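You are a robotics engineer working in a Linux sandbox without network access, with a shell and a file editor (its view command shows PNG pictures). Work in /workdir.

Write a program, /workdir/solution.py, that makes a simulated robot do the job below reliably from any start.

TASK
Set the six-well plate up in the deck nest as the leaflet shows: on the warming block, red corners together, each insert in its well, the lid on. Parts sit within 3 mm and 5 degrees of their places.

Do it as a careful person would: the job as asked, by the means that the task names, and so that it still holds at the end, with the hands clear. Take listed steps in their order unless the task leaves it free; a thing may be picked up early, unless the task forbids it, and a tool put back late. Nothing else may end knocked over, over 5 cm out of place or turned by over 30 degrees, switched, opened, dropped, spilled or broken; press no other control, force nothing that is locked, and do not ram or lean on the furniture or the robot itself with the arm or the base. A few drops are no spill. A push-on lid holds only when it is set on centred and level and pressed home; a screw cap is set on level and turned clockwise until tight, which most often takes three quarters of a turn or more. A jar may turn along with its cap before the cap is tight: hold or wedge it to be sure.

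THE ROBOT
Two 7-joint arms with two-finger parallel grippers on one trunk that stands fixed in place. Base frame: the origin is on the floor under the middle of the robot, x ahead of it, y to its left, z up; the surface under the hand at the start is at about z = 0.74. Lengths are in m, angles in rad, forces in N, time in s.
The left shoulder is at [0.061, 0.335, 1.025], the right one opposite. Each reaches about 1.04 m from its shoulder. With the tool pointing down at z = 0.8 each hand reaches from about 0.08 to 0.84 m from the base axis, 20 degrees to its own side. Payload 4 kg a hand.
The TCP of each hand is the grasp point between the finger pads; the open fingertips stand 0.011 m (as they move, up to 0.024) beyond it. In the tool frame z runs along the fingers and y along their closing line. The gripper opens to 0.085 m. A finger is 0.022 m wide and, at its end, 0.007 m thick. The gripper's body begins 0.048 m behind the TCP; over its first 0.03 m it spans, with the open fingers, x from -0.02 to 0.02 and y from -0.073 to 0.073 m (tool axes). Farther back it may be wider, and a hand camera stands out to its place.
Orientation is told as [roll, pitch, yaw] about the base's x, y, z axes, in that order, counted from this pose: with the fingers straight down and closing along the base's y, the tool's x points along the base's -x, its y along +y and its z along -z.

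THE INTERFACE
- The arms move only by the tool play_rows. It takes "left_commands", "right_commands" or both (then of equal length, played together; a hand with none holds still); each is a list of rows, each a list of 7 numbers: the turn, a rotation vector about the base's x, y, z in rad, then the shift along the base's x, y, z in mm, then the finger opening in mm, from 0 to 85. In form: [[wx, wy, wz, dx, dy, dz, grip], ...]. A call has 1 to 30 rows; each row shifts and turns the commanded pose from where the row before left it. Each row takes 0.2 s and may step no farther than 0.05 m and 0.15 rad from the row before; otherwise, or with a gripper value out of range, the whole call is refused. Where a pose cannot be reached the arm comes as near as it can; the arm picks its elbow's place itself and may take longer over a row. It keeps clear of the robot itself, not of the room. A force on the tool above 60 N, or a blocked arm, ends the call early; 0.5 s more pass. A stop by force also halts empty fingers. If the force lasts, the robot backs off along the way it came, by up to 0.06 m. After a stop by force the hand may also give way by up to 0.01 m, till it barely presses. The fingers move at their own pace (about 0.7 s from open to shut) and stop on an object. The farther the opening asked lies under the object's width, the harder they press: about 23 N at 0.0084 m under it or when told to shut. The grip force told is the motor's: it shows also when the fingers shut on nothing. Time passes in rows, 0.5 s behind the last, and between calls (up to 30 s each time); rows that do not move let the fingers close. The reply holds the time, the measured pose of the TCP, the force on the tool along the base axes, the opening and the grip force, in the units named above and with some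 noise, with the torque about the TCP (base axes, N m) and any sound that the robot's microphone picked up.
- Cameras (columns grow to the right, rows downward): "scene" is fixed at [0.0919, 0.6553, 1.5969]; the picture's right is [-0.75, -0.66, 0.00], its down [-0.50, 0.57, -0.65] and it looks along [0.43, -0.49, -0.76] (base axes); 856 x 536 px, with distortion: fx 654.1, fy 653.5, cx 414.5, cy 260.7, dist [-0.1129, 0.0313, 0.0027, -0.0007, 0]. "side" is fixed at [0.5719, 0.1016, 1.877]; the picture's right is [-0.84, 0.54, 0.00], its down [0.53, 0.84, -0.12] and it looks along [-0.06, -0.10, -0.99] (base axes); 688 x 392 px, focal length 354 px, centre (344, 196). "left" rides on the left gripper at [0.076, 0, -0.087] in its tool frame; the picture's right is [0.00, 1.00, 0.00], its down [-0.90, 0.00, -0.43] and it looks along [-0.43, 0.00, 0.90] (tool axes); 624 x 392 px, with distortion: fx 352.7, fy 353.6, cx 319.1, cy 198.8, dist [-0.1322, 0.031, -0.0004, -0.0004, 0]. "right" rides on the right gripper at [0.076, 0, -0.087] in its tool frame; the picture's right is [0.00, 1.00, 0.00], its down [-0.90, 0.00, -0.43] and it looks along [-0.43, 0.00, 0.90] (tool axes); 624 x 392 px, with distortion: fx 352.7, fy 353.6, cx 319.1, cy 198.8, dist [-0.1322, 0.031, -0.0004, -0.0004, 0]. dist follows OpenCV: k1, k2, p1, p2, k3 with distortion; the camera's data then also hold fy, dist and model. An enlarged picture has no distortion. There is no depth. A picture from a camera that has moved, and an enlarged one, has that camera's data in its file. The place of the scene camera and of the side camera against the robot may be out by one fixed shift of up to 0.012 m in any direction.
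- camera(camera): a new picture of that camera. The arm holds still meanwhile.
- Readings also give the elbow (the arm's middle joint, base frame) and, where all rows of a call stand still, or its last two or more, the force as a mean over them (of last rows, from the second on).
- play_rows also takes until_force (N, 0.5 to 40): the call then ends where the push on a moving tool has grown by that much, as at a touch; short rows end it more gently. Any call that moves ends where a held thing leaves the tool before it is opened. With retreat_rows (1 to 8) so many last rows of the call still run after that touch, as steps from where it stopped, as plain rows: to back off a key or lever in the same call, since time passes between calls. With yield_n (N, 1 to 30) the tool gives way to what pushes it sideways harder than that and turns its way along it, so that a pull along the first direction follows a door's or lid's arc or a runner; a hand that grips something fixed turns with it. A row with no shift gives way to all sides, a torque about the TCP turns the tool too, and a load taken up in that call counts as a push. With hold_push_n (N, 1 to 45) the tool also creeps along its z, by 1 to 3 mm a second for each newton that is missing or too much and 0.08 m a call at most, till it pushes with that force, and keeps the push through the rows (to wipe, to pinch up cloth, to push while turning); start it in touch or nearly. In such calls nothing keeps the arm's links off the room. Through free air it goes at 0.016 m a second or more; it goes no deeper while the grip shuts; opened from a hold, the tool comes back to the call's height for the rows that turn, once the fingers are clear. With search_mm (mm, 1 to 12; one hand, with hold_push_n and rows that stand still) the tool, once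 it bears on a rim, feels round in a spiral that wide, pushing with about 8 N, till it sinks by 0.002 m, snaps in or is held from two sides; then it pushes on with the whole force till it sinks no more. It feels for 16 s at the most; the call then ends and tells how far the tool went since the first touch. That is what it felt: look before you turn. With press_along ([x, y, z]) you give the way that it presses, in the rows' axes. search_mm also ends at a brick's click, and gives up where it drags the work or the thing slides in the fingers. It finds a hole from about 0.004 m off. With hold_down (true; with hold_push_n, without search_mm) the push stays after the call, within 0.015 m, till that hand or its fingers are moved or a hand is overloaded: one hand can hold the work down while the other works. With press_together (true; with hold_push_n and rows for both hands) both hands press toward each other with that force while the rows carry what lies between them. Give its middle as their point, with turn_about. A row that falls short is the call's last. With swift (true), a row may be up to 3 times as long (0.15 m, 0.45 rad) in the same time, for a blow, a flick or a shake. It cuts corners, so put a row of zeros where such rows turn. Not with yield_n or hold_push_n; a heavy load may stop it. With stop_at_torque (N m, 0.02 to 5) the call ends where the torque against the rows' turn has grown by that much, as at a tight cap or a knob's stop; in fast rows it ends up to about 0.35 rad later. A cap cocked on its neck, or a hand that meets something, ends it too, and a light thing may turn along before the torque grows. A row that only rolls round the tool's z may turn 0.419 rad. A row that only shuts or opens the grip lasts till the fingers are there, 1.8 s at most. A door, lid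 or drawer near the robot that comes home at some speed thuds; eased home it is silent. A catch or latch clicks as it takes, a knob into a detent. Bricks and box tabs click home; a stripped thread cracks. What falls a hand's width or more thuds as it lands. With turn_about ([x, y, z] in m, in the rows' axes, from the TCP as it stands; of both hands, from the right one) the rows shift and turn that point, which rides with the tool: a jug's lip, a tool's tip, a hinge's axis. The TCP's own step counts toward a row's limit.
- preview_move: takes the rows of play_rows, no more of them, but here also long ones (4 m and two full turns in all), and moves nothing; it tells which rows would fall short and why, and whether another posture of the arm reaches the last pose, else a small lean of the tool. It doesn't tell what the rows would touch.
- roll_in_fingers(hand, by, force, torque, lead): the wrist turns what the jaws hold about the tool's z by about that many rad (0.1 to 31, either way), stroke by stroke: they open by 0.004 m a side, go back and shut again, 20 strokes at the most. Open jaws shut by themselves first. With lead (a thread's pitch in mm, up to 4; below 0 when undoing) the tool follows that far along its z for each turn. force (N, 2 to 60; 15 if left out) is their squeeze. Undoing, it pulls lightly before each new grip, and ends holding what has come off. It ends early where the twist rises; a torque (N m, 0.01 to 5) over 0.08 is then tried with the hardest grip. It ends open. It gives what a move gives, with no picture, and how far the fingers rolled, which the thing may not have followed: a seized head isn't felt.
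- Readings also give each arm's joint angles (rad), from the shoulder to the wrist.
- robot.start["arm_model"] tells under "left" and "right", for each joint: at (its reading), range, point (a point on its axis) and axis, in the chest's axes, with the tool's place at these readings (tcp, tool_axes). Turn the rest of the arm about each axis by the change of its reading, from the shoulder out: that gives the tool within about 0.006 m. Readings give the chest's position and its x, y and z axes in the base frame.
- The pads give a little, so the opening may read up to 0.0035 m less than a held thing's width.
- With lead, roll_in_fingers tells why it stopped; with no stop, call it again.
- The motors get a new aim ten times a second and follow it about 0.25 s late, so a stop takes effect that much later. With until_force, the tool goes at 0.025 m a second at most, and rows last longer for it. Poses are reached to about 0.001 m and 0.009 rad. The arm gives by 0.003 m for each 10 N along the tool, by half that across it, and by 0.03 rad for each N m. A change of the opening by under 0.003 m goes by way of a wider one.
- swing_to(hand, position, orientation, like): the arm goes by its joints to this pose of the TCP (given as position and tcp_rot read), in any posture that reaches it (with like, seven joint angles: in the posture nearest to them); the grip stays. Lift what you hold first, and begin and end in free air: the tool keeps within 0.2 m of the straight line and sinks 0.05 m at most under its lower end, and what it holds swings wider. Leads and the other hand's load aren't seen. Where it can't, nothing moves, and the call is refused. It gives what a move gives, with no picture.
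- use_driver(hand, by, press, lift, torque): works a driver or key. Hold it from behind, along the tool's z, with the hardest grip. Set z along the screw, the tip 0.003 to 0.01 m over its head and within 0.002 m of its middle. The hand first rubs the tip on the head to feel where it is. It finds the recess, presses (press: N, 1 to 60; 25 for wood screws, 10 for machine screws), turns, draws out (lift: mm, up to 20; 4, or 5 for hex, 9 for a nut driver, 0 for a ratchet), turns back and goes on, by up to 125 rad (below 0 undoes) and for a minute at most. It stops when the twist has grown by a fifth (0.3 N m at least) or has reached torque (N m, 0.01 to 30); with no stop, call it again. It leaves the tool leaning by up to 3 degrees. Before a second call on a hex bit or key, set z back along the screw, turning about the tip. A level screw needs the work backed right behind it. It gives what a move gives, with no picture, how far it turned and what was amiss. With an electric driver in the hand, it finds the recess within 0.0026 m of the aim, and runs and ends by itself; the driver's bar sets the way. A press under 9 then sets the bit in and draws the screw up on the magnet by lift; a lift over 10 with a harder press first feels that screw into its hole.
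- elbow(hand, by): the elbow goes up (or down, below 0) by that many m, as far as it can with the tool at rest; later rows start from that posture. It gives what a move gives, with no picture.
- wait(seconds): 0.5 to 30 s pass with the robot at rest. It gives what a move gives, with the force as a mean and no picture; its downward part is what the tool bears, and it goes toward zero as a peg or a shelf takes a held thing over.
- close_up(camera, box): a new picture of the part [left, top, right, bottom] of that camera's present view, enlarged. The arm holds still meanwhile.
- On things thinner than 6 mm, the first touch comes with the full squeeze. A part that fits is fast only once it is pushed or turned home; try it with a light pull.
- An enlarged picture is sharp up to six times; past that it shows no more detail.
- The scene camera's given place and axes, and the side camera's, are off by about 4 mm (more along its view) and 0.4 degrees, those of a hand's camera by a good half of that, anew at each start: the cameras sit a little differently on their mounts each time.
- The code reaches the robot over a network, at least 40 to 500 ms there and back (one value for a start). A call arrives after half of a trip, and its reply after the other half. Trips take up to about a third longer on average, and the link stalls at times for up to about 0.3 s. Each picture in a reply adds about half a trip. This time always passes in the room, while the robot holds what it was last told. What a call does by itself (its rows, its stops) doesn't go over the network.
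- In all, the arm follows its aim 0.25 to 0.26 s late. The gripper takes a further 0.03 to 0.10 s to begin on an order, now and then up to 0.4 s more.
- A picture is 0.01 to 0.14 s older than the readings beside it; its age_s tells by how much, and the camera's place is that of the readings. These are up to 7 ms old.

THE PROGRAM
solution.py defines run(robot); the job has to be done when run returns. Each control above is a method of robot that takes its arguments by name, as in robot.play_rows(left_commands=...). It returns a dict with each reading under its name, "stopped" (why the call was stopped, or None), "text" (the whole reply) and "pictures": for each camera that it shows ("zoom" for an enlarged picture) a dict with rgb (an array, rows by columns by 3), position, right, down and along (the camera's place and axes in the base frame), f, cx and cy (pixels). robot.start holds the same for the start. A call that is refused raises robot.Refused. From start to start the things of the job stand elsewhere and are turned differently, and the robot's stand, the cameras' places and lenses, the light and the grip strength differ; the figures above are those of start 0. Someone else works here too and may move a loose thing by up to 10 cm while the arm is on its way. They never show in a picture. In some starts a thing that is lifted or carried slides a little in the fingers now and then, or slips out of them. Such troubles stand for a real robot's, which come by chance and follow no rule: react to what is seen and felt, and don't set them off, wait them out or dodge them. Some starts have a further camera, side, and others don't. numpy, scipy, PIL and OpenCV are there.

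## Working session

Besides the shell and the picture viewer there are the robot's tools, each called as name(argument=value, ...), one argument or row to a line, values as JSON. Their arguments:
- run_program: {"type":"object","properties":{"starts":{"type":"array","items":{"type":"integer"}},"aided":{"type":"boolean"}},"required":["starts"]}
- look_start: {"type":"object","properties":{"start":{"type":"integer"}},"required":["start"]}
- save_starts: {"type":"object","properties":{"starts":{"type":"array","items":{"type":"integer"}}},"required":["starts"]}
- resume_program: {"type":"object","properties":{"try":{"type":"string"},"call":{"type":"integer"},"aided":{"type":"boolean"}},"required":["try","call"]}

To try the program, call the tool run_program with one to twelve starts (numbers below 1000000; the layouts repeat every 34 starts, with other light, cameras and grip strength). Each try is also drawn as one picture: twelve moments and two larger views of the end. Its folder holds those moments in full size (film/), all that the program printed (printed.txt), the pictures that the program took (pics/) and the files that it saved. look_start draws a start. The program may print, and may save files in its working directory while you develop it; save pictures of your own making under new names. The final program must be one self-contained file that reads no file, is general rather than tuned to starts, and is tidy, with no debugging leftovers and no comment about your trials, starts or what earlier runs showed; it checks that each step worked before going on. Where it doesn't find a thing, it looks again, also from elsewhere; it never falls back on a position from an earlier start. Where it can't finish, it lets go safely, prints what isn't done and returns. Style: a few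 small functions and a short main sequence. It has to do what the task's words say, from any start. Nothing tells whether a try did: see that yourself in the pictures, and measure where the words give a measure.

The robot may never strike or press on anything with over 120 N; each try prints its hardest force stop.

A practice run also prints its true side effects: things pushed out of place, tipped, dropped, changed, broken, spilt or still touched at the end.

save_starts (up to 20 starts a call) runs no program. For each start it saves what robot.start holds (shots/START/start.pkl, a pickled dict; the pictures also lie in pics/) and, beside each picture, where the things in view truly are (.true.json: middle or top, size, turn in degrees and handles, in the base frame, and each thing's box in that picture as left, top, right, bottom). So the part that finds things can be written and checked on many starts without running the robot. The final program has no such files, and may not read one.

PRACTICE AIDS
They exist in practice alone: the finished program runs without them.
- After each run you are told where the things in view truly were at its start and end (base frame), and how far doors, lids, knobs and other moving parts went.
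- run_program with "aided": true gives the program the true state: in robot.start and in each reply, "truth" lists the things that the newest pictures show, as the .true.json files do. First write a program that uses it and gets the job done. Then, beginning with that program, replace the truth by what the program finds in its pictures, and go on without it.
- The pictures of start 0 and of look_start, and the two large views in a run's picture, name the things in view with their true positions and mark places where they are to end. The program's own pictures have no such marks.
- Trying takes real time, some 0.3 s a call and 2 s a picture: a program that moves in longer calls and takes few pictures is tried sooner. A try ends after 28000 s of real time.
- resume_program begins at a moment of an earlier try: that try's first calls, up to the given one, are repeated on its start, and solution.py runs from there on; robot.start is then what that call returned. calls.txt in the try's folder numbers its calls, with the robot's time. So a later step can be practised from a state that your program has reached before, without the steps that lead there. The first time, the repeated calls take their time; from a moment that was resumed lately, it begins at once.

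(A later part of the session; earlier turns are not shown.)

```bash
cd /workdir && sed -n 1,420p dev/main.py
```

```text
"""Sets the six-well plate up in the deck nest: warming block, plate, six inserts, lid.

Parts are found by fitting their edge models to pictures from the hand cameras.
Models are given in mm, and frames are 4 x 4 matrices in m. A stance is a hand's [x, y, z, roll, pitch, yaw], with the
yaw taken first, so that roll and pitch tell how it leans in the base frame.
"""
import itertools
from dataclasses import dataclass, field
from functools import lru_cache

import cv2
import numpy as np
from scipy.ndimage import gaussian_filter, maximum_filter
from scipy.spatial import ConvexHull
from scipy.spatial.transform import Rotation

MM = 0.001


class Trouble(Exception):
    """A step did not work."""


# ---------------------------------------------------------------- geometry

def pose(x=0.0, y=0.0, z=0.0, roll=0.0, pitch=0.0, yaw=0.0):
    frame = np.eye(4)
    frame[:3, :3] = Rotation.from_euler("xyz", [roll, pitch, yaw]).as_matrix()
    frame[:3, 3] = x, y, z
    return frame


def inverse(frame):
    return np.linalg.inv(frame)


def carry(frame, points):
    return np.asarray(points, float) @ frame[:3, :3].T + frame[:3, 3]


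def unit(vectors):
    return vectors / (np.linalg.norm(vectors, axis=-1, keepdims=True) + 1e-12)


def apart(first, second):
    return np.linalg.norm(first[:3, 3] - second[:3, 3])


def tilt_of(frame):
    return np.arccos(np.clip(frame[2, 2], -1, 1))


def raised(stance, height):
    return stance + [0, 0, height, 0, 0, 0]


def box(xs, ys, zs, fillet=0.0):
    corners = np.array(list(itertools.product(xs, ys, zs)), float)
    if not fillet:
        return corners
    ways = unit(np.array([w for w in itertools.product((0, 1, 2), repeat=3) if max(w) == 2], float))
    signs = np.sign(corners - corners.mean(0))
    return (corners[:, None] + signs[:, None] * fillet * (ways - 1)).reshape(-1, 3)


def ring(radius, z, x=0.0, y=0.0, sides=32):
    angles = np.linspace(0, 2 * np.pi, sides + 1)
    return np.c_[x + radius * np.cos(angles), y + radius * np.sin(angles), np.full(sides + 1, z)]


def outline(quarter, z, fillet=0.5):
    """A closed line that is symmetric about x and y, from the corners in its first quarter."""
    half = quarter + [(x, -y) for x, y in quarter[::-1]]
    corners = np.array([(x, y, z) for x, y in half + [(-x, -y) for x, y in half]], float)
    before, after = (fillet * unit(np.roll(corners, shift, 0) - corners) for shift in (1, -1))
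    line = (corners[:, None] + np.stack([before, 0.3 * (before + after), after], 1)).reshape(-1, 3)
    return np.r_[line, line[:1]]


def mirrored(points, signs=((1, 1), (-1, 1), (1, -1), (-1, -1))):
    return [np.array(points, float) * [x, y, 1] for x, y in signs]


class Shape:
    """Convex solids and lines, with points spread along their edges. Undrawn solids have no such points."""

    def __init__(self, solids, lines=(), undrawn=(), step=2.0, opaque=True):
        self.opaque = opaque
        hulls = [ConvexHull(np.array(points) * MM) for points in [*solids, *undrawn]]
        self.faces = [np.unique(hull.equations.round(7), axis=0) for hull in hulls]
        self.corners = np.concatenate([hull.points[hull.vertices] for hull in hulls])
        self.low, self.high = self.corners.min(0), self.corners.max(0)
        self.middle = (self.low + self.high) / 2
        edges = [[a * MM, b * MM, np.zeros(3), np.zeros(3)] for line in lines for a, b in zip(line, line[1:])]
        for hull in hulls[:len(solids)]:
            for i, j in ((i, j) for i, row in enumerate(hull.neighbors) for j in row if i < j):
                if hull.equations[i, :3] @ hull.equations[j, :3] < 0.9999:
                    ends = hull.points[np.intersect1d(hull.simplices[i], hull.simplices[j])]
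                    edges.append([*ends, hull.equations[i, :3], hull.equations[j, :3]])
        edges = np.array(edges)
        ends = np.cumsum(np.linalg.norm(edges[:, 1] - edges[:, 0], axis=1))
        along = np.arange(step * MM / 2, ends[-1], step * MM)
        index = np.searchsorted(ends, along)
        first, last, self.left, self.right = edges[index].transpose(1, 0, 2)
        self.tangents = unit(last - first)
        self.points = last - self.tangents * (ends[index] - along)[:, None]
        self.sharp = np.sum(self.left * self.right, 1) < 0.3

    def leaning(self, tilt, side=0.0):
        """Its frame when it is tilted toward one side, touches z = 0 and has its middle over the origin."""
        turn = pose(pitch=tilt) @ pose(yaw=side)
        return pose(*-carry(turn, self.middle)[:2], -carry(turn, self.corners)[:, 2].min()) @ turn

    def hides(self, points, eye):
        hidden = np.zeros(len(points), bool)
        for faces in self.faces:
            start = points @ faces[:, :3].T + faces[:, 3] + 0.05 * MM
            rate = (eye - points) @ faces[:, :3].T + 1e-12
            enter = np.where(rate < 0, -start / rate, 0).max(1)
            leave = np.where(rate > 0, -start / rate, 1).min(1)
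            hidden |= np.maximum(enter, 0) < np.minimum(leave, 1)
        return hidden

    def seen_from(self, eye):
        """The indices of the edge points that show as an edge from the eye."""
        left, right = (np.sum(normals * (eye - self.points), 1) >= 0 for normals in (self.left, self.right))
        index = np.flatnonzero((left != right) | (left & self.sharp))
        return index[~self.hides(self.points[index], eye)] if self.opaque else index

    def distance(self, points, far=0.03):
        """How near the points come to the solids: below 0 inside, `far` at the most."""
        points = points[np.all((points > self.low - far) & (points < self.high + far), 1)]
        return min((points @ faces[:, :3].T + faces[:, 3]).max(1).min(initial=far) for faces in self.faces)


# ---------------------------------------------------------------- the hand

FINGERS_DOWN = pose(pitch=np.pi)
CAMERA_MOUNT = pose(0.0755, 0, -0.0868, pitch=-0.445) @ pose(yaw=np.pi / 2)
UPPER_ARM, FOREARM = 0.421, 0.314
WRIST_BACK, WRIST_FOLD, WRIST_REACH, WRIST_BEND, MOST_LEAN = 0.3095, 0.26, 0.72, 1.95, 0.82
HOVER, ENTRY = 0.04, 0.019


def tool_frame(stance):
    return pose(*stance[:5]) @ pose(yaw=stance[5]) @ FINGERS_DOWN


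def backed_off(stance, height):
    """The stance that much higher, along the steepest way that keeps the pads in their planes."""
    closing = tool_frame(stance)[:3, 1]
    return raised(stance, height) - np.r_[closing[:2] * closing[2] / (1 - closing[2] ** 2) * height, 0, 0, 0, 0]


def fingertip(gap):
    """How far the fingertips stand beyond the TCP (mm)."""
    return np.sqrt(57.0 ** 2 - (gap / 2 - 6) ** 2) - 32.9


def finger_solids(gap):
    half, tip = gap / 2, fingertip(gap)
    pad = box((-11, 11), (half, half + 7), (tip - 38, tip))
    back = np.r_[box((-7, 7), (half + 5, half + 11), [tip - 10]), box((-8, 8), (half + 5, half + 15), [tip - 40])]
    knuckle = np.r_[box((-19, 19), (half + 3, half + 19), (tip - 38, tip - 50)), box((-19, 19), (6, 20), [-85])]
    link = np.r_[box((-14, 14), (half + 5, half + 31), (tip - 48, tip - 64)),
                 box((-14, 14), (20, half * 0.45 + 55), (-92, -78))]
    return [side for part in (pad, back, knuckle, link) for side in mirrored(part, ((1, 1), (1, -1)))]


@lru_cache(maxsize=None)
def hand_points(gap):
    wrist = np.r_[ring(48, -80, sides=12), ring(48, -330, sides=12)]
    camera = np.r_[box((45, 108), (-22, 22), (-72, -110)), box((45, 100), (-48, 48), (-150, -210))]
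    plug = box((-68, -40), (-22, 22), (-85, -140))
    return np.r_[Shape(finger_solids(gap), step=5).points, Shape([wrist, camera, plug], step=12).points]


# ---------------------------------------------------------------- the parts

@dataclass(eq=False)
class Grip:
    frame: np.ndarray
    cost: float
    width: float
    wide: float
    loose: float
    rest: np.ndarray = field(default_factory=pose)


@dataclass(eq=False)
class Kind:
    shape: Shape
    turns: int = 1
    grips: list = field(default_factory=list)
    marks: np.ndarray = None
    attitudes: list = field(default_factory=lambda: [(0, 0), *itertools.product((0.2, 0.4, 0.65), np.arange(4) * np.pi / 4)])


@dataclass(eq=False)
class Thing:
    name: str
    kind: Kind
    tint: str = None
    base: "Thing" = None
    offset: np.ndarray = None
    frame: np.ndarray = None
    lost: bool = False
    seated: bool = False

    @property
    def seat(self):
        return self.base.frame @ self.offset


def grips(width, height, wide, loose, yaws=(0,), tilts=(0, 0.15, 0.3, 0.45, 0.6), cost=0.0):
    """Grips across `width` with the fingertips `height` above the part's foot; `wide` and `loose` are the
    openings to come and to leave with. A tilted pad takes the part nearer to its lower corner."""
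    found = []
    for yaw, tilt in itertools.product(yaws, sorted({sign * tilt for tilt in tilts for sign in (1, -1)})):
        aside = np.clip(18 * tilt, -6, 6)
        touch = pose(z=(height + (11 - abs(aside)) * np.sin(abs(tilt))) * MM, pitch=tilt, yaw=yaw)
        found.append(Grip(touch @ pose(-aside * MM, 0, fingertip(width) * MM) @ FINGERS_DOWN,
                          cost + 2.5 * abs(tilt), width, wide, loose))
    return found


WELLS = [(39.12 * column, 19.56 * row) for row in (1, -1) for column in (-1, 0, 1)]
WELL_TINTS = ["blue", "yellow", "green", "green", "blue", "yellow"]
TINTS = {"red": (1, 0.2, 0.18), "blue": (0.1, 0.35, 1), "yellow": (1, 0.78, 0.1), "green": (0.2, 1, 0.4)}
DECK_TOP, BLOCK_TOP, SKIRT_TOP, INSERT_FOOT = 46.0, 10.0, 6.0, 5.0

NEST = Kind(
    Shape([box((-99.7, 99.7), (-77.7, 77.7), (0, 7.4)), box((-75.8, 75.8), (-54.8, 54.8), (32.2, DECK_TOP), 3),
           *mirrored(np.r_[box((64.5, 72.5), (26.1, 51.4), (DECK_TOP, 58.5)), box((68, 72.5), (26.1, 51.4), [61])]),
           *mirrored(np.r_[box((45.1, 64.5), (43.5, 51.4), (DECK_TOP, 58.5)), box((45.1, 64.5), (47, 51.4), [61])])],
          undrawn=[box((-60, 60), (-40, 40), (0, 40))], step=2.5),
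    marks=np.array([(-69, 31, 61), (-69, 39, 61), (-69, 47, 61), (-59, 48, 61), (-51, 48, 61)]))
BLOCK = Kind(
    Shape([], [outline([(20.2, 24.8), (20.2, 42.5), (63.7, 42.5)], z, 3.5) for z in (0, 9.6)],
          [box((-63.7, 63.7), (-24.8, 24.8), (0, 9.6)), *mirrored(box((20.2, 63.7), (-42.5, 42.5), (0, 9.6)))[:2]]),
    2, grips(50, 3, 66, 58, tilts=(0, 0.15, 0.3)))
PLATE = Kind(
    Shape([box((-64, 64), (-42.75, 42.75), (0, SKIRT_TOP)), box((-61.5, 61.5), (-40.25, 40.25), (SKIRT_TOP, 19.8))],
          [ring(17.5, 19.8, *well) for well in WELLS], step=2.5),
    1, grips(80.5, 7.5, 85, 85, (0, np.pi), (0, 0.15, 0.3)), np.array([(-59, 38, 20), (-56, 38, 20), (-59, 35, 20)]))
INSERT = Kind(
    Shape([np.r_[ring(13.1, 0), ring(16.5, 15)], np.r_[ring(18.8, 15), ring(18.8, 16.5)],
           np.r_[ring(14.5, 16.5), ring(14.5, 25.8)]], [ring(12.65, 25.8), ring(11.2, 0)], step=1.5),
    24, grips(28.5, 18, 44, 34), ring(16.5, 16.5, sides=12), [(tilt, 0) for tilt in (0, 1.25, 2.0, np.pi)])
LID = Kind(
    Shape([box((-22, 22), (-7, 7), (31, 47.7), 2.4)] * 2, [outline([(64.5, 43.3)], 0), outline([(64.3, 43.1)], 31)],
          [box((-64.5, 64.5), (-43.5, 43.5), (0, 31))], opaque=False),
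    2, grips(14, 34, 36, 26) + grips(44, 34, 62, 54, [np.pi / 2], cost=0.6))
LEAFLET = Kind(
    Shape([], [np.array([(-210, 42, 75), (-210, 0, 2), (210, 0, 2), (210, 42, 75)]),
               np.array([(-202, 42, 75), (-202, 4, 9), (202, 4, 9), (202, 42, 75)]), np.array([(0, 4, 9), (0, 42, 75)])],
          [np.r_[box((-212, 212), (-2, 200), [0]), box((-225, 225), (135, 200), [278])]], step=4, opaque=False))


def turning_grips(tilt):
    """Grips from all round on a fallen insert's flange, collar or cup, or over its ends, to set it down at that tilt."""
    holds = [(pose(z=height * MM, pitch=way) @ pose(side * np.clip(25 * np.sin(way), -7.5, 7.5) * MM), width, way, cost)
             for height, width, side, cost in ((15.8, 37.6, 0, 0), (23, 28.5, -1, 0.6), (6, 29, 1, 0.9))
             for way in np.arange(-3.15, 3.2, 0.1) if side * np.cos(way) < 0.05]
    holds += [(pose(z=12.9 * MM, pitch=np.pi / 2) @ pose(z=-2 * MM, pitch=lean, yaw=yaw), 25.8, np.pi / 2, 1.2 + abs(lean))
              for yaw in (np.pi / 2, -np.pi / 2) for lean in (0, 0.25, -0.25)]
    return [Grip(touch @ pose(z=(fingertip(width) - 4) * MM) @ FINGERS_DOWN, cost, width, width + 9, width + 6,
                 INSERT.shape.leaning(-tilt * np.sign(way)))
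            for touch, width, way, cost in holds if abs(abs(way) - tilt) < MOST_LEAN]


TURNOVERS = [turning_grips(tilt) for tilt in (0, 1.25, 2.0, np.pi)]


# ---------------------------------------------------------------- seeing

class View:
    """A hand camera's picture. It follows later corrections of that camera's mount."""

    def __init__(self, arm, picture):
        self.arm, self.tool = arm, tool_frame(arm.stance)
        self.focal = np.array([picture["f"], picture.get("fy", picture["f"])])
        self.centre = np.array([picture["cx"], picture["cy"]])
        self.dist = np.array(picture.get("dist", np.zeros(5)), float)
        self.rgb = cv2.GaussianBlur(picture["rgb"].astype(np.float32), (0, 0), 0.7)
        free = np.ones(self.rgb.shape[:2], np.uint8)
        for solid in finger_solids(arm.gap):
            corners = self.project(carry(inverse(arm.mount), solid * MM))
            cv2.fillConvexPoly(free, cv2.convexHull(corners.astype(np.int32)), 0)
        self.free = cv2.erode(free, np.ones((9, 9)), borderValue=0)
        self.white = np.median(self.rgb[self.free > 0], 0)

    @property
    def frame(self):
        return self.tool @ self.arm.mount

    def project(self, points):
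        depth = np.maximum(points[..., 2], 1e-4)
        x, y = points[..., 0] / depth, points[..., 1] / depth
        k1, k2, p1, p2, k3 = self.dist.tolist()
        r2 = np.minimum(x * x + y * y, 2.5)
        gain = 1 + r2 * (k1 + r2 * (k2 + r2 * k3))
        u = x * gain + 2 * p1 * x * y + p2 * (r2 + 2 * x * x)
        v = y * gain + 2 * p2 * x * y + p1 * (r2 + 2 * y * y)
        return np.stack([u, v], -1) * self.focal + self.centre

    def pixels(self, points):
        return self.project(carry(inverse(self.frame), points))

    def sample(self, pixels):
        return cv2.remap(self.rgb, pixels.astype(np.float32), None, cv2.INTER_CUBIC, borderMode=cv2.BORDER_REPLICATE)

    def shows(self, pixels):
        column, row = np.moveaxis(np.clip(pixels, 0, np.array(self.free.shape[::-1]) - 1).astype(int), -1, 0)
        return self.free[row, column] > 0

    def match(self, shape, frame, reach):
        """Pairs the shape's visible edge points with picture edges up to `reach` pixels away."""
        local = inverse(self.frame) @ frame
        index = shape.seen_from(inverse(local)[:3, 3])
        index = index[self.shows(self.project(carry(local, shape.points[index])))]
        points = shape.points[index]
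        if not len(points):
            return points, np.zeros((0, 2)), np.zeros((0, 2)), np.zeros(0)
        pixels = self.project(carry(local, points))
        along = unit(self.project(carry(local, points + 1e-4 * shape.tangents[index])) - pixels)
        across = along[:, ::-1] * [1, -1]
        offsets = np.arange(-reach - 1, reach + 1.1, 0.5)
        line = pixels[:, None] + offsets[:, None] * across[:, None]
        profile = np.mean([self.sample(line + k * along[:, None]) for k in (-2, -1, 0, 1, 2)], 0)
        slope = np.linalg.norm(profile[:, 2:] - profile[:, :-2], axis=2)
        before, middle, after = slope[:, :-2], slope[:, 1:-1], slope[:, 2:]
        strength = np.where((middle >= before) & (middle > after), middle ** 2 / (middle ** 2 + 4.0 ** 2), 0)
        best = np.argmax(strength * middle ** 0.3 * np.exp(-(offsets[2:-2] / reach) ** 2), 1)
        before, middle, after, strength = (a[np.arange(len(best)), best] for a in (before, middle, after, strength))
        shift = offsets[2:-2][best] + np.clip(0.25 * (after - before) / (2 * middle - before - after + 1e-9), -0.3, 0.3)
        return points, pixels + shift[:, None] * across, across, strength


def fit(shape, views, place, slack, reaches):
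    """Draws the shape onto the pictures' edges. place(change, view) is its frame, and slack tells how far each
    number of change may plausibly go. Returns the share of its edges that were found, and the change."""
    slack = np.asarray(slack, float)
    change = np.zeros(len(slack))
    for reach in reaches:
        matches = [view.match(shape, place(change, view), reach) for view in views]
        strength = np.concatenate([match[3] for match in matches])

        def misses(change):
            return np.concatenate([np.sum((view.pixels(carry(place(change, view), points)) - pixels) * across, 1)
                                   for view, (points, pixels, across, _) in zip(views, matches)])

        miss = misses(change)
        slopes = np.array([(misses(change + step) - miss) * 1e3 for step in np.diag(slack) * 1e-3]).T
        step = np.zeros(len(slack))
        for _ in range(6):
            weight = strength / (1 + ((miss + slopes @ step) / (0.3 * reach)) ** 2) ** 2 / (0.5 * reach) ** 2
            normal = slopes.T * weight @ slopes + np.eye(len(slack))
            step = -np.linalg.solve(normal, slopes.T * weight @ miss + change / slack)
        change += step * slack
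    miss = misses(change)
    return np.sum(strength * np.exp(-(miss / 0.8) ** 2)) / max(len(miss), 60), change


GOOD, SURE = 0.3, 0.48
RESTING = (8 * MM, 8 * MM, 1e-6, 1e-6, 1e-6, 0.1)
LEVEL = (5 * MM, 5 * MM, 5 * MM, 1e-6, 1e-6, 0.05)
FREE = (5 * MM, 5 * MM, 5 * MM, 0.05, 0.05, 0.05)
FALLEN = (8 * MM, 8 * MM, 10 * MM, 0.3, 0.3, 0.3)


def refine(kind, frame, views, slack=RESTING, reaches=(6, 4, 2.5, 1.5, 1.5)):
    """The score and the frame of a part near `frame`, from the nearest views that show it."""
    views = [view for view in views if view.shows(view.pixels(carry(frame, kind.shape.points))).mean() > 0.5]
    views = sorted(views, key=lambda view: apart(view.frame, frame))[:4]
    if not views:
        return 0.0, frame
    middle = pose(*carry(frame, kind.shape.middle))

    def place(change, _):
        return middle @ pose(*change) @ inverse(middle) @ frame

    score, change = fit(kind.shape, views, place, slack, reaches)
    return score, place(change, None)


def has_tint(thing, frame, views):
    """Whether the part's coloured marks show where that frame has them."""
    if not thing.tint:
        return True
    wanted, hits = np.array(TINTS[thing.tint]), []
    for view in views:
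        pixels = view.pixels(carry(frame, thing.kind.marks * MM))
        colours = (view.sample(pixels[None])[0] / view.white)[view.shows(pixels)]
        alike = unit(colours - colours.mean(1, keepdims=True)) @ unit(wanted - wanted.mean())
        hits += list((alike > 0.9) & (np.ptp(colours, axis=1) > 0.25 * colours.max(1)))
    return sum(hits) > 0.4 * len(hits)


CELL, LAYER = 2 * MM, 3 * MM
END_FOR_END = pose(), pose(yaw=np.pi)


def grid_over(area):
    (x0, x1), (y0, y1) = area
    return np.stack(np.meshgrid(np.arange(x0, x1, CELL), np.arange(y0, y1, CELL), [0.0], indexing="ij"), -1)[:, :, 0]


def edge_map(views, grid):
    """Edge directions at the grid's points, as complex numbers of twice their angle."""
    total, count = np.zeros(grid.shape[:2], np.complex64), np.zeros(grid.shape[:2], np.float32)
    for view in views:
        rough = np.argwhere(view.shows(view.pixels(grid[::8, ::8]))) * 8
        if len(rough):
            part = tuple(slice(max(low - 8, 0), high + 8) for low, high in zip(rough.min(0), rough.max(0)))
            pixels = view.pixels(grid[part])
            shown = view.shows(pixels)
            along_x, along_y = np.gradient(view.sample(pixels), axis=(0, 1))
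            slope = np.sum((along_x + 1j * along_y) ** 2, 2)
            total[part] += shown * slope / (np.abs(slope) + 5.0 ** 2)
```

```bash
cd /workdir && sed -n 420,800p dev/main.py
```

```text
            total[part] += shown * slope / (np.abs(slope) + 5.0 ** 2)
            count[part] += shown
    return gaussian_filter(total / np.maximum(count, 1), 0.8)


def likely_frames(shape, views, area, rests, yaws, count):
    """Turns the shape's edges, as seen from above in each of the frames `rests`, and slides them over the area.
    Gives `count` places for each, the best first."""
    grid, found = grid_over(area), []
    radius = max(np.hypot(*carry(rest, shape.points)[:, :2].T).max() for rest in rests)
    margin, (rows, columns) = int(radius / CELL) + 2, grid.shape[:2]
    layer = lru_cache(maxsize=None)(lambda level: np.pad(edge_map(views, grid + [0, 0, level * LAYER]), margin))
    for rest in rests:
        index = shape.seen_from(carry(inverse(rest), rest[:3, 3] + [0, 0, 0.4]))
        index = index[np.abs(shape.tangents[index] @ rest[2, :3]) < 0.9]
        index = index[::len(index) // 130 + 1]
        points, normals = carry(rest, shape.points[index]), shape.tangents[index] @ rest[:2, :3].T @ [1j, -1]
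        layers = [layer(round(z / LAYER)) for z in points[:, 2]]
        scores = np.zeros((len(yaws), rows, columns), np.float32)
        for score, turn in zip(scores, np.exp(1j * np.array(yaws))):
            shifts = (points[:, :2] @ [1, 1j] * turn / CELL + margin * (1 + 1j)).round().tolist()
            for edges, shift, weight in zip(layers, shifts, (np.conj(normals * turn) ** 2 / len(index)).tolist()):
                i, j = int(shift.real), int(shift.imag)
                score += (edges[i:i + rows, j:j + columns] * weight).real
        best = scores.max(0)
        peaks = sorted(zip(*np.nonzero((best == maximum_filter(best, 11)) & (best > 0))), key=lambda peak: -best[peak])
        found += [(best[i, j], pose(*grid[i, j], yaw=yaws[scores[:, i, j].argmax()]) @ rest) for i, j in peaks[:count]]
    return [frame for _, frame in sorted(found, key=lambda pair: -pair[0])]


def borne_out(kind, frames, views, *options):
    """Fits the part near each of these frames. Gives the scores and frames that the pictures bear out, the best
    first, each frame also turned end for end."""
    fitted = sorted((refine(kind, frame, views, *options) for frame in frames), key=lambda pair: -pair[0])
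    return [(score, frame @ turn) for score, frame in fitted if score > GOOD for turn in END_FOR_END]


# ---------------------------------------------------------------- the arms

class Arm:
    def __init__(self, robot, side):
        self.robot, self.side, self.sign = robot, side, 1 if side == "left" else -1
        self.shoulder = np.array(robot.start["chest position"]) + [0.061, self.sign * 0.335, 0]
        self.home = np.array([0.32, self.sign * 0.46, 1.06, 0, 0, self.sign * 1.4])
        self.mount, self.opening = CAMERA_MOUNT, 85
        self.load = self.grip = self.held = None
        self.note(robot.start)

    def bearing(self, stance):
        return np.arctan2(stance[1] - self.shoulder[1], stance[0] - self.shoulder[0])

    def stance_for(self, tool, last_joint=0.0):
        """The stance for a tool frame, with its yaw within half a turn of where the last joint reads that much."""
        yaw, roll, pitch = Rotation.from_matrix((tool @ FINGERS_DOWN)[:3, :3]).as_euler("zxy")
        near = self.bearing(tool[:3, 3]) + self.sign * (np.pi - last_joint)
        return np.r_[tool[:3, 3], roll, pitch, near + (yaw - near + np.pi) % (2 * np.pi) - np.pi]

    def twist(self, stance):
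        return abs(stance[5] - self.bearing(stance) - self.sign * np.pi)

    def reaches(self, stance):
        tool = tool_frame(stance)
        wrist = carry(tool, [0, 0, -WRIST_BACK]) - self.shoulder
        span = np.linalg.norm(wrist)
        if not WRIST_FOLD < span < WRIST_REACH or tool[2, 2] > -np.cos(MOST_LEAN):
            return False
        dip = np.arccos((span ** 2 + FOREARM ** 2 - UPPER_ARM ** 2) / (2 * span * FOREARM)) - np.arcsin(wrist[2] / span)
        forearm = np.r_[np.cos(dip) * unit(wrist[:2]), -np.sin(dip)]
        return forearm @ tool[:3, 2] > np.cos(WRIST_BEND) and self.twist(stance) < 2.9 and self.sign * wrist[1] > -0.505

    def note(self, reply):
        position, turn, angles, gap = (reply[f"{self.side}_{name}"]
                                       for name in ("position", "tcp_rot", "joint angles", "finger_gap"))
        self.stance, self.gap = self.stance_for(pose(*position, *turn) @ FINGERS_DOWN, angles[6]), gap / MM
        if self.load and self.gap < self.grip.width - 6:
            lost, self.load = self.load, None
            lost.frame = tool_frame(self.stance) @ self.held
            raise Trouble(f"the {lost.name} slipped out of the fingers")

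    def play(self, stances, **options):
        """Goes through the stances, a row each. Tells whether the arm was stopped or fell short."""
        stances = np.array([self.stance, *stances])
        turns = Rotation.from_euler("zxy", stances[:, [5, 3, 4]])
        rows = np.c_[(turns[1:] * turns[:-1].inv()).as_rotvec(), np.diff(stances[:, :3], axis=0) / MM,
                     np.full(len(stances) - 1, self.opening)].tolist()
        for first in range(0, len(rows), 30):
            reply = self.robot.play_rows(**{f"{self.side}_commands": rows[first:first + 30]}, **options)
            self.note(reply)
            miss = np.abs(self.stance - stances[min(first + 30, len(rows))])
            if reply["stopped"] or miss[:3].max() > 0.01 or miss[3:].max() > 0.1:
                return True
        return False

    def move(self, *path, pace=1.0, **options):
        """Eases from stance to stance. Tells whether it was stopped."""
        stances = []
        for first, last in zip([self.stance, *path], path):
            way = last - first
            share = np.linspace(0, 1, int(max(np.linalg.norm(way[:3]) / 0.028, np.abs(way[3:]).sum() / 0.09) / pace) + 2)
            stances += list(first + (share * share * (3 - 2 * share))[1:, None] * way)
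        return self.play(stances, **options)

    def line_up(self, goal):
        """Brings the load's foot, or the fingertips, right over their place at the goal."""
        foot = self.held[:3, 3] if self.load else [0, 0, 0.02]
        for play in np.linspace(0.4 * MM, 1.2 * MM, 10):
            turn = (goal - self.stance)[3:]
            turn[np.abs(turn) < 13 * play] = 0
            aim = self.stance + np.r_[0, 0, 0, turn]
            aim[:2] += (carry(tool_frame(goal), foot) - carry(tool_frame(aim), foot))[:2]
            if not turn.any() and np.linalg.norm(aim - self.stance) < play:
                return
            self.move(aim, until_force=5)
        raise Trouble(f"the {self.side} arm does not come to rest on its aim")

    def sink(self, goal, height, step=4 * MM):
        """Goes to that height over the goal, along the way into it, by such a step a row. Tells whether it touched
        something."""
        way = backed_off(goal, goal[2] + height - self.stance[2]) - goal
        return self.play(np.linspace(self.stance, self.stance + way, int(np.linalg.norm(way) / step) + 2)[1:], until_force=2.5)

    def open(self, opening):
        self.opening = opening
        self.play([self.stance])

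    def look(self):
        self.note(self.robot.wait(seconds=0.5))
        return View(self, self.robot.camera(camera=self.side)["pictures"][self.side])


# ---------------------------------------------------------------- the bench

class Bench:
    """What is known of the things on the table, and the ways between them."""

    def __init__(self, robot):
        self.arms = [Arm(robot, "left"), Arm(robot, "right")]
        self.table = 0.74
        self.views, self.boards = [], []
        self.dice, self.doubt = np.random.default_rng(0), 0.0
        self.nest = Thing("deck nest", NEST, "red")
        block = Thing("warming block", BLOCK, None, self.nest, pose(z=DECK_TOP * MM))
        plate = Thing("plate", PLATE, "red", self.nest, pose(z=(DECK_TOP + BLOCK_TOP) * MM))
        inserts = [Thing(f"{tint} insert", INSERT, tint, plate, pose(x * MM, y * MM, INSERT_FOOT * MM))
                   for wanted in ("blue", "yellow", "green") for (x, y), tint in zip(WELLS, WELL_TINTS) if tint == wanted]
        self.parts = [block, plate, *inserts, Thing("lid", LID, None, plate, pose(z=SKIRT_TOP * MM))]

    def nearest_arm(self, point):
        return min(self.arms, key=lambda arm: np.linalg.norm(arm.shoulder - point))

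    def others(self, thing):
        return [other for other in [self.nest, *self.boards, *self.parts] if other is not thing and other.frame is not None]

    def gaps(self, points, but=None):
        """How near the points come to each known thing."""
        return np.array([0.03] + [other.kind.shape.distance(carry(inverse(other.frame), points))
                                  for other in self.others(but)])

    def room(self, arm, stance):
        """The least distance of the hand and its load from everything else."""
        points = hand_points(round(arm.grip.width if arm.load else arm.opening))
        if arm.load:
            points = np.r_[points, carry(arm.held, arm.load.kind.shape.points)]
        points = carry(tool_frame(stance), points)
        return min(self.gaps(points, arm.load).min(), points[:, 2].min() - self.table)

    def route(self, arm, goal):
        """The lowest way to the goal that keeps clear of everything, if need be drawn back toward the robot."""
        start = arm.stance
        wanted = min(0.02, 0.7 * self.room(arm, start), 0.7 * self.room(arm, goal))
        lifts = (-0.1, -0.06, -0.03) * bool(arm.load) + (0, 0.025, 0.05, 0.09, 0.15)
        for lift, front in sorted(itertools.product(lifts, (1.0, 0.65, 0.5)), key=lambda way: way[0] - 0.4 * way[1]):
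            top = max(start[2], goal[2]) + lift
            over = [np.r_[min(end[0], front), end[1], max(end[2], top), end[3:]] for end in (start, goal)]
            path = [start, *(self.drawn_in(arm, stance) for stance in over), goal]
            stances = (stance for first, last in zip(path, path[1:]) for stance in np.linspace(
                first, last, int(np.abs((last - first) * [70, 70, 70, 8, 8, 8]).max()) + 2))
            if all(self.room(arm, stance) >= wanted for stance in stances):
                return [last for first, last in zip(path, path[1:]) if np.abs(last - first).max() > 0.5 * MM]
        raise Trouble(f"the {arm.side} arm has no clear way")

    @staticmethod
    def drawn_in(arm, stance):
        offset = carry(tool_frame(stance), [0, 0, -WRIST_BACK]) - arm.shoulder
        excess = np.hypot(*offset[:2]) - np.sqrt(WRIST_REACH ** 2 - offset[2] ** 2)
        return stance - np.r_[max(excess, 0) * unit(offset[:2]), 0, 0, 0, 0]

    def travel(self, arm, goal):
        for other in self.arms:
            if other is not arm and np.abs(other.stance - other.home)[:3].max() > 0.03:
                other.move(*self.route(other, other.home))
        if arm.move(*self.route(arm, goal), pace=0.7 if arm.load else 1.0):
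            raise Trouble(f"the {arm.side} arm was stopped on its way")

    def look_from(self, arm, stance):
        self.travel(arm, stance)
        self.views.append(arm.look())
        return self.views[-1]

    def vantage(self, arm, point, distance, yaw, lean=0.0, aside=0.0):
        """The stance, leaning as little as will do, that shows the point above the fingers; None if there is none."""
        outward = unit((point - arm.shoulder)[:2])
        for lean in np.arange(lean, 0.8, 0.05):
            tool = pose(yaw=yaw) @ FINGERS_DOWN
            tool[:3, :3] = Rotation.from_rotvec([outward[1] * lean, -outward[0] * lean, 0]).as_matrix() @ tool[:3, :3]
            tool[:3, 3] = point - carry(tool @ CAMERA_MOUNT, unit(np.array([aside, -0.2, 1])) * distance)
            stance = arm.stance_for(tool)
            if arm.reaches(stance) and self.room(arm, stance) > 0.015:
                return stance
        return None


# ---------------------------------------------------------------- finding things

WHOLE_TABLE = ((0.2, 1.05), (-0.62, 0.62))
HEIGHTS = np.arange(0, 0.095, 0.01)
SURVEYS = [[(0.42, 0.22, 1.09, 0, 0.17, 0.15), (0.59, 0.22, 1.07, 0, 0.15, 0.15), (0.60, 0.22, 1.07, 0, -0.25, 0.15)],
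           [(0.55, 0.05, 1.07, 0, 0.05, 0.15), (0.62, 0.03, 1.06, 0, -0.3, 0.1), (0.58, 0.36, 1.08, 0, 0, 1.57),
            (0.45, 0.30, 1.08, -0.3, 0, 1.57)]]
CALIBRATION = [(0.30, 0.2, 0.35, 0.3), (0.22, 0.2, 0, -0.25), (0.19, 1.57, 0, 0), (0.32, 1.57, 0.4, -0.3),
               (0.25, 3.14, 0, 0.25), (0.19, 4.71, 0, 0)]


def survey(bench, stances):
    return [bench.look_from(arm, np.array(stance) * [1, arm.sign, 1, arm.sign, 1, arm.sign])
            for arm in bench.arms for stance in stances]


def may_be(bench, thing, frame, views):
    """Whether the part's marks show in that frame, and no other thing takes the place up."""
    shape = thing.kind.shape
    for other in bench.others(thing):
        if other.kind is thing.kind and np.linalg.norm((other.frame - frame)[:3] @ [*shape.middle, 1]) < 0.018:
            return False
        nested = other.seated and other.kind in (PLATE, INSERT) and thing.kind in (INSERT, LID)
        if not nested and other.kind.shape.distance(carry(inverse(other.frame) @ frame, shape.points)) < -5 * MM:
            return False
    return has_tint(thing, frame, views)


def identify(bench, things):
    """Gives each of these like things a frame upright on the table that the pictures so far bear out."""
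    kind = things[0].kind
    yaws = np.arange(0, min(np.pi, 2 * np.pi / kind.turns), 0.09)
    guesses = likely_frames(kind.shape, bench.views, WHOLE_TABLE, [pose(z=bench.table)], yaws, 18 if kind is INSERT else 6)
    for (_, frame), thing in itertools.product(borne_out(kind, guesses, bench.views), things):
        if thing.frame is None and may_be(bench, thing, frame, bench.views):
            thing.frame = frame


def find_boards(bench):
    bench.boards = []
    yaws = np.arange(-0.25, 0.26, 0.03) - np.pi / 2
    guesses = likely_frames(LEAFLET.shape, bench.views, ((0.6, 1.05), (-0.9, 0.6)), [pose(z=bench.table)], yaws, 8)
    for _, frame in borne_out(LEAFLET, guesses, bench.views)[::2]:
        if all(abs(board.frame[1, 3] - frame[1, 3]) > 0.42 for board in bench.boards):
            bench.boards.append(Thing("leaflet", LEAFLET, frame=frame))


def find_nest(bench):
    for stances in SURVEYS:
        survey(bench, stances)
        identify(bench, [bench.nest])
        if bench.nest.frame is not None:
            return find_boards(bench)
    raise Trouble("the deck nest is not to be seen")


def touch_deck(bench):
    """Takes the table's height from a light touch on the nest's deck."""
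    height = (DECK_TOP + fingertip(20)) * MM
    arm = bench.nearest_arm(bench.nest.frame[:3, 3])
    goal = arm.stance_for(bench.nest.frame @ pose(z=height) @ FINGERS_DOWN)
    arm.opening = 20
    bench.travel(arm, raised(goal, 0.025))
    if not arm.sink(goal, -0.02, 1.2 * MM):
        raise Trouble("the deck of the nest is not to be felt")
    bench.table = bench.nest.frame[2, 3] = arm.stance[2] - height
    arm.move(raised(goal, 0.06))
    arm.opening = 85


def calibrate(bench):
    """Works out the nest's place and both cameras' mounts together, from pictures all round the nest."""
    nest = bench.nest.frame
    for arm, (distance, yaw, lean, aside) in itertools.product(bench.arms[::-1], CALIBRATION):
        stance = bench.vantage(arm, carry(nest, [0, 0, DECK_TOP * MM]), distance, arm.sign * yaw, lean, aside)
        if stance is not None:
            bench.look_from(arm, stance)
    touch_deck(bench)

    def place(change, view):
        mount = pose(*change.reshape(3, 6)[bench.arms.index(view.arm)])
        return view.frame @ inverse(mount) @ inverse(view.frame) @ nest @ pose(*change[12:])

    slack = ([3 * MM] * 3 + [0.007] * 3) * 2 + [0.01, 0.01, 0.02 * MM, 1e-4, 1e-4, 0.05]
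    score, change = fit(NEST.shape, bench.views, place, slack, (12, 8, 5, 3, 2, 1.5, 1.5))
    if score < GOOD:
        raise Trouble("the hand cameras do not agree on the nest")
    bench.nest.frame = nest @ pose(*change[12:])
    for arm, mount in zip(bench.arms, change.reshape(3, 6)):
        arm.mount = arm.mount @ pose(*mount)


def find_parts(bench):
    for kind in (PLATE, INSERT, BLOCK, LID):
        missing = [thing for thing in bench.parts if thing.kind is kind and thing.frame is None]
        if missing:
            identify(bench, missing)


def look_at(bench, point, distance, yaws):
    arm = bench.nearest_arm(point)
    stances = [bench.vantage(arm, point, distance, arm.sign * yaw) for yaw in yaws]
    return [bench.look_from(arm, stance) for stance in stances if stance is not None]


def tumbled(frame):
    """An insert with its middle where that frame has it, pointing in all directions."""
    middle = INSERT.shape.middle
    return [pose(*carry(frame, middle), pitch=tilt, yaw=yaw) @ pose(*-middle) for tilt in np.linspace(0, np.pi, 9)
            for yaw in np.arange(0, 2 * np.pi, 0.4 / max(np.sin(tilt), 0.01))]


def search(bench, thing, views, area, attitudes, heights):
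    """The best score and frame in the pictures for a part in such attitudes and at such heights above the table."""
    kind = thing.kind
    rests = [pose(z=bench.table + height) @ kind.shape.leaning(*attitude) for attitude in attitudes for height in heights]
    guesses = likely_frames(kind.shape, views, area, rests, np.arange(0, 2 * np.pi, 0.4 if kind is INSERT else 0.11), 12)
    guesses = list(itertools.islice((frame for frame in guesses if any(
        may_be(bench, thing, frame @ turn, views) for turn in END_FOR_END)), 20))
    if guesses and kind is INSERT:
        guesses += tumbled(guesses[0])
    fitted = borne_out(kind, guesses, views, FALLEN, (9, 6, 4, 2.5, 1.5, 1.5))
    return next(((score, frame) for score, frame in fitted if may_be(bench, thing, frame, views)), (0.0, None))


def around(point, reach):
    return point[:2, None] + [-reach, reach]


def glimpses(bench, thing, last):
    """Where a lost part seems to be: round its last frame, then anywhere; on the table, then on other things."""
    attitudes = thing.kind.attitudes
    for stances in [None] * (last is not None) + SURVEYS:
        if stances:
            views, area, near = survey(bench, stances), WHOLE_TABLE, around(bench.nest.frame[:3, 3], 0.15)
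        else:
            views = look_at(bench, np.r_[last[:2, 3], bench.table], 0.38, (1.9, 0.3, 3.4))
            area, near = around(last[:3, 3], 0.22), around(last[:3, 3], 0.15)
        yield search(bench, thing, views, area, attitudes if thing.kind is INSERT else attitudes[:1], [0])[1]
        yield search(bench, thing, views, near, attitudes, HEIGHTS)[1]


def find(bench, thing):
    """Finds a part however it has come to rest. It takes a closer look at each glimpse till one is convincing."""
    last, thing.frame = thing.frame, None
    best = 0.0, None, []
    for guess in (guess for guess in glimpses(bench, thing, last) if guess is not None):
        middle = carry(guess, thing.kind.shape.middle)
        views = look_at(bench, middle, 0.25, (3.4, 1.9, 0.3))
        found = search(bench, thing, views, around(middle, 0.035), thing.kind.attitudes, HEIGHTS)
        best = max(best, (*found, views), key=lambda entry: entry[0])
        if best[0] > SURE:
            break
    _, frame, views = best
    if frame is None:
        raise Trouble(f"the {thing.name} is not to be seen")
    if tilt_of(frame) < 0.07:
        frame = refine(thing.kind, pose(*frame[:3, 3], yaw=np.arctan2(frame[1, 0], frame[0, 0])), views, LEVEL)[1]
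    thing.frame, thing.lost = frame, False
    if mismatch(thing, frame, thing.seat) < 3 * MM:
        confirm(thing, views)


def measure(thing, frame, views):
    """The part's frame if the pictures show it near that one, else None."""
    seeds = [pose(x * MM, y * MM) @ frame for x, y in ((0, 0), (2, 0), (-2, 0), (0, 2), (0, -2))]
    score, frame = max((refine(thing.kind, seed, views) for seed in seeds), key=lambda pair: pair[0])
    return frame if score > GOOD and has_tint(thing, frame, views) else None
```

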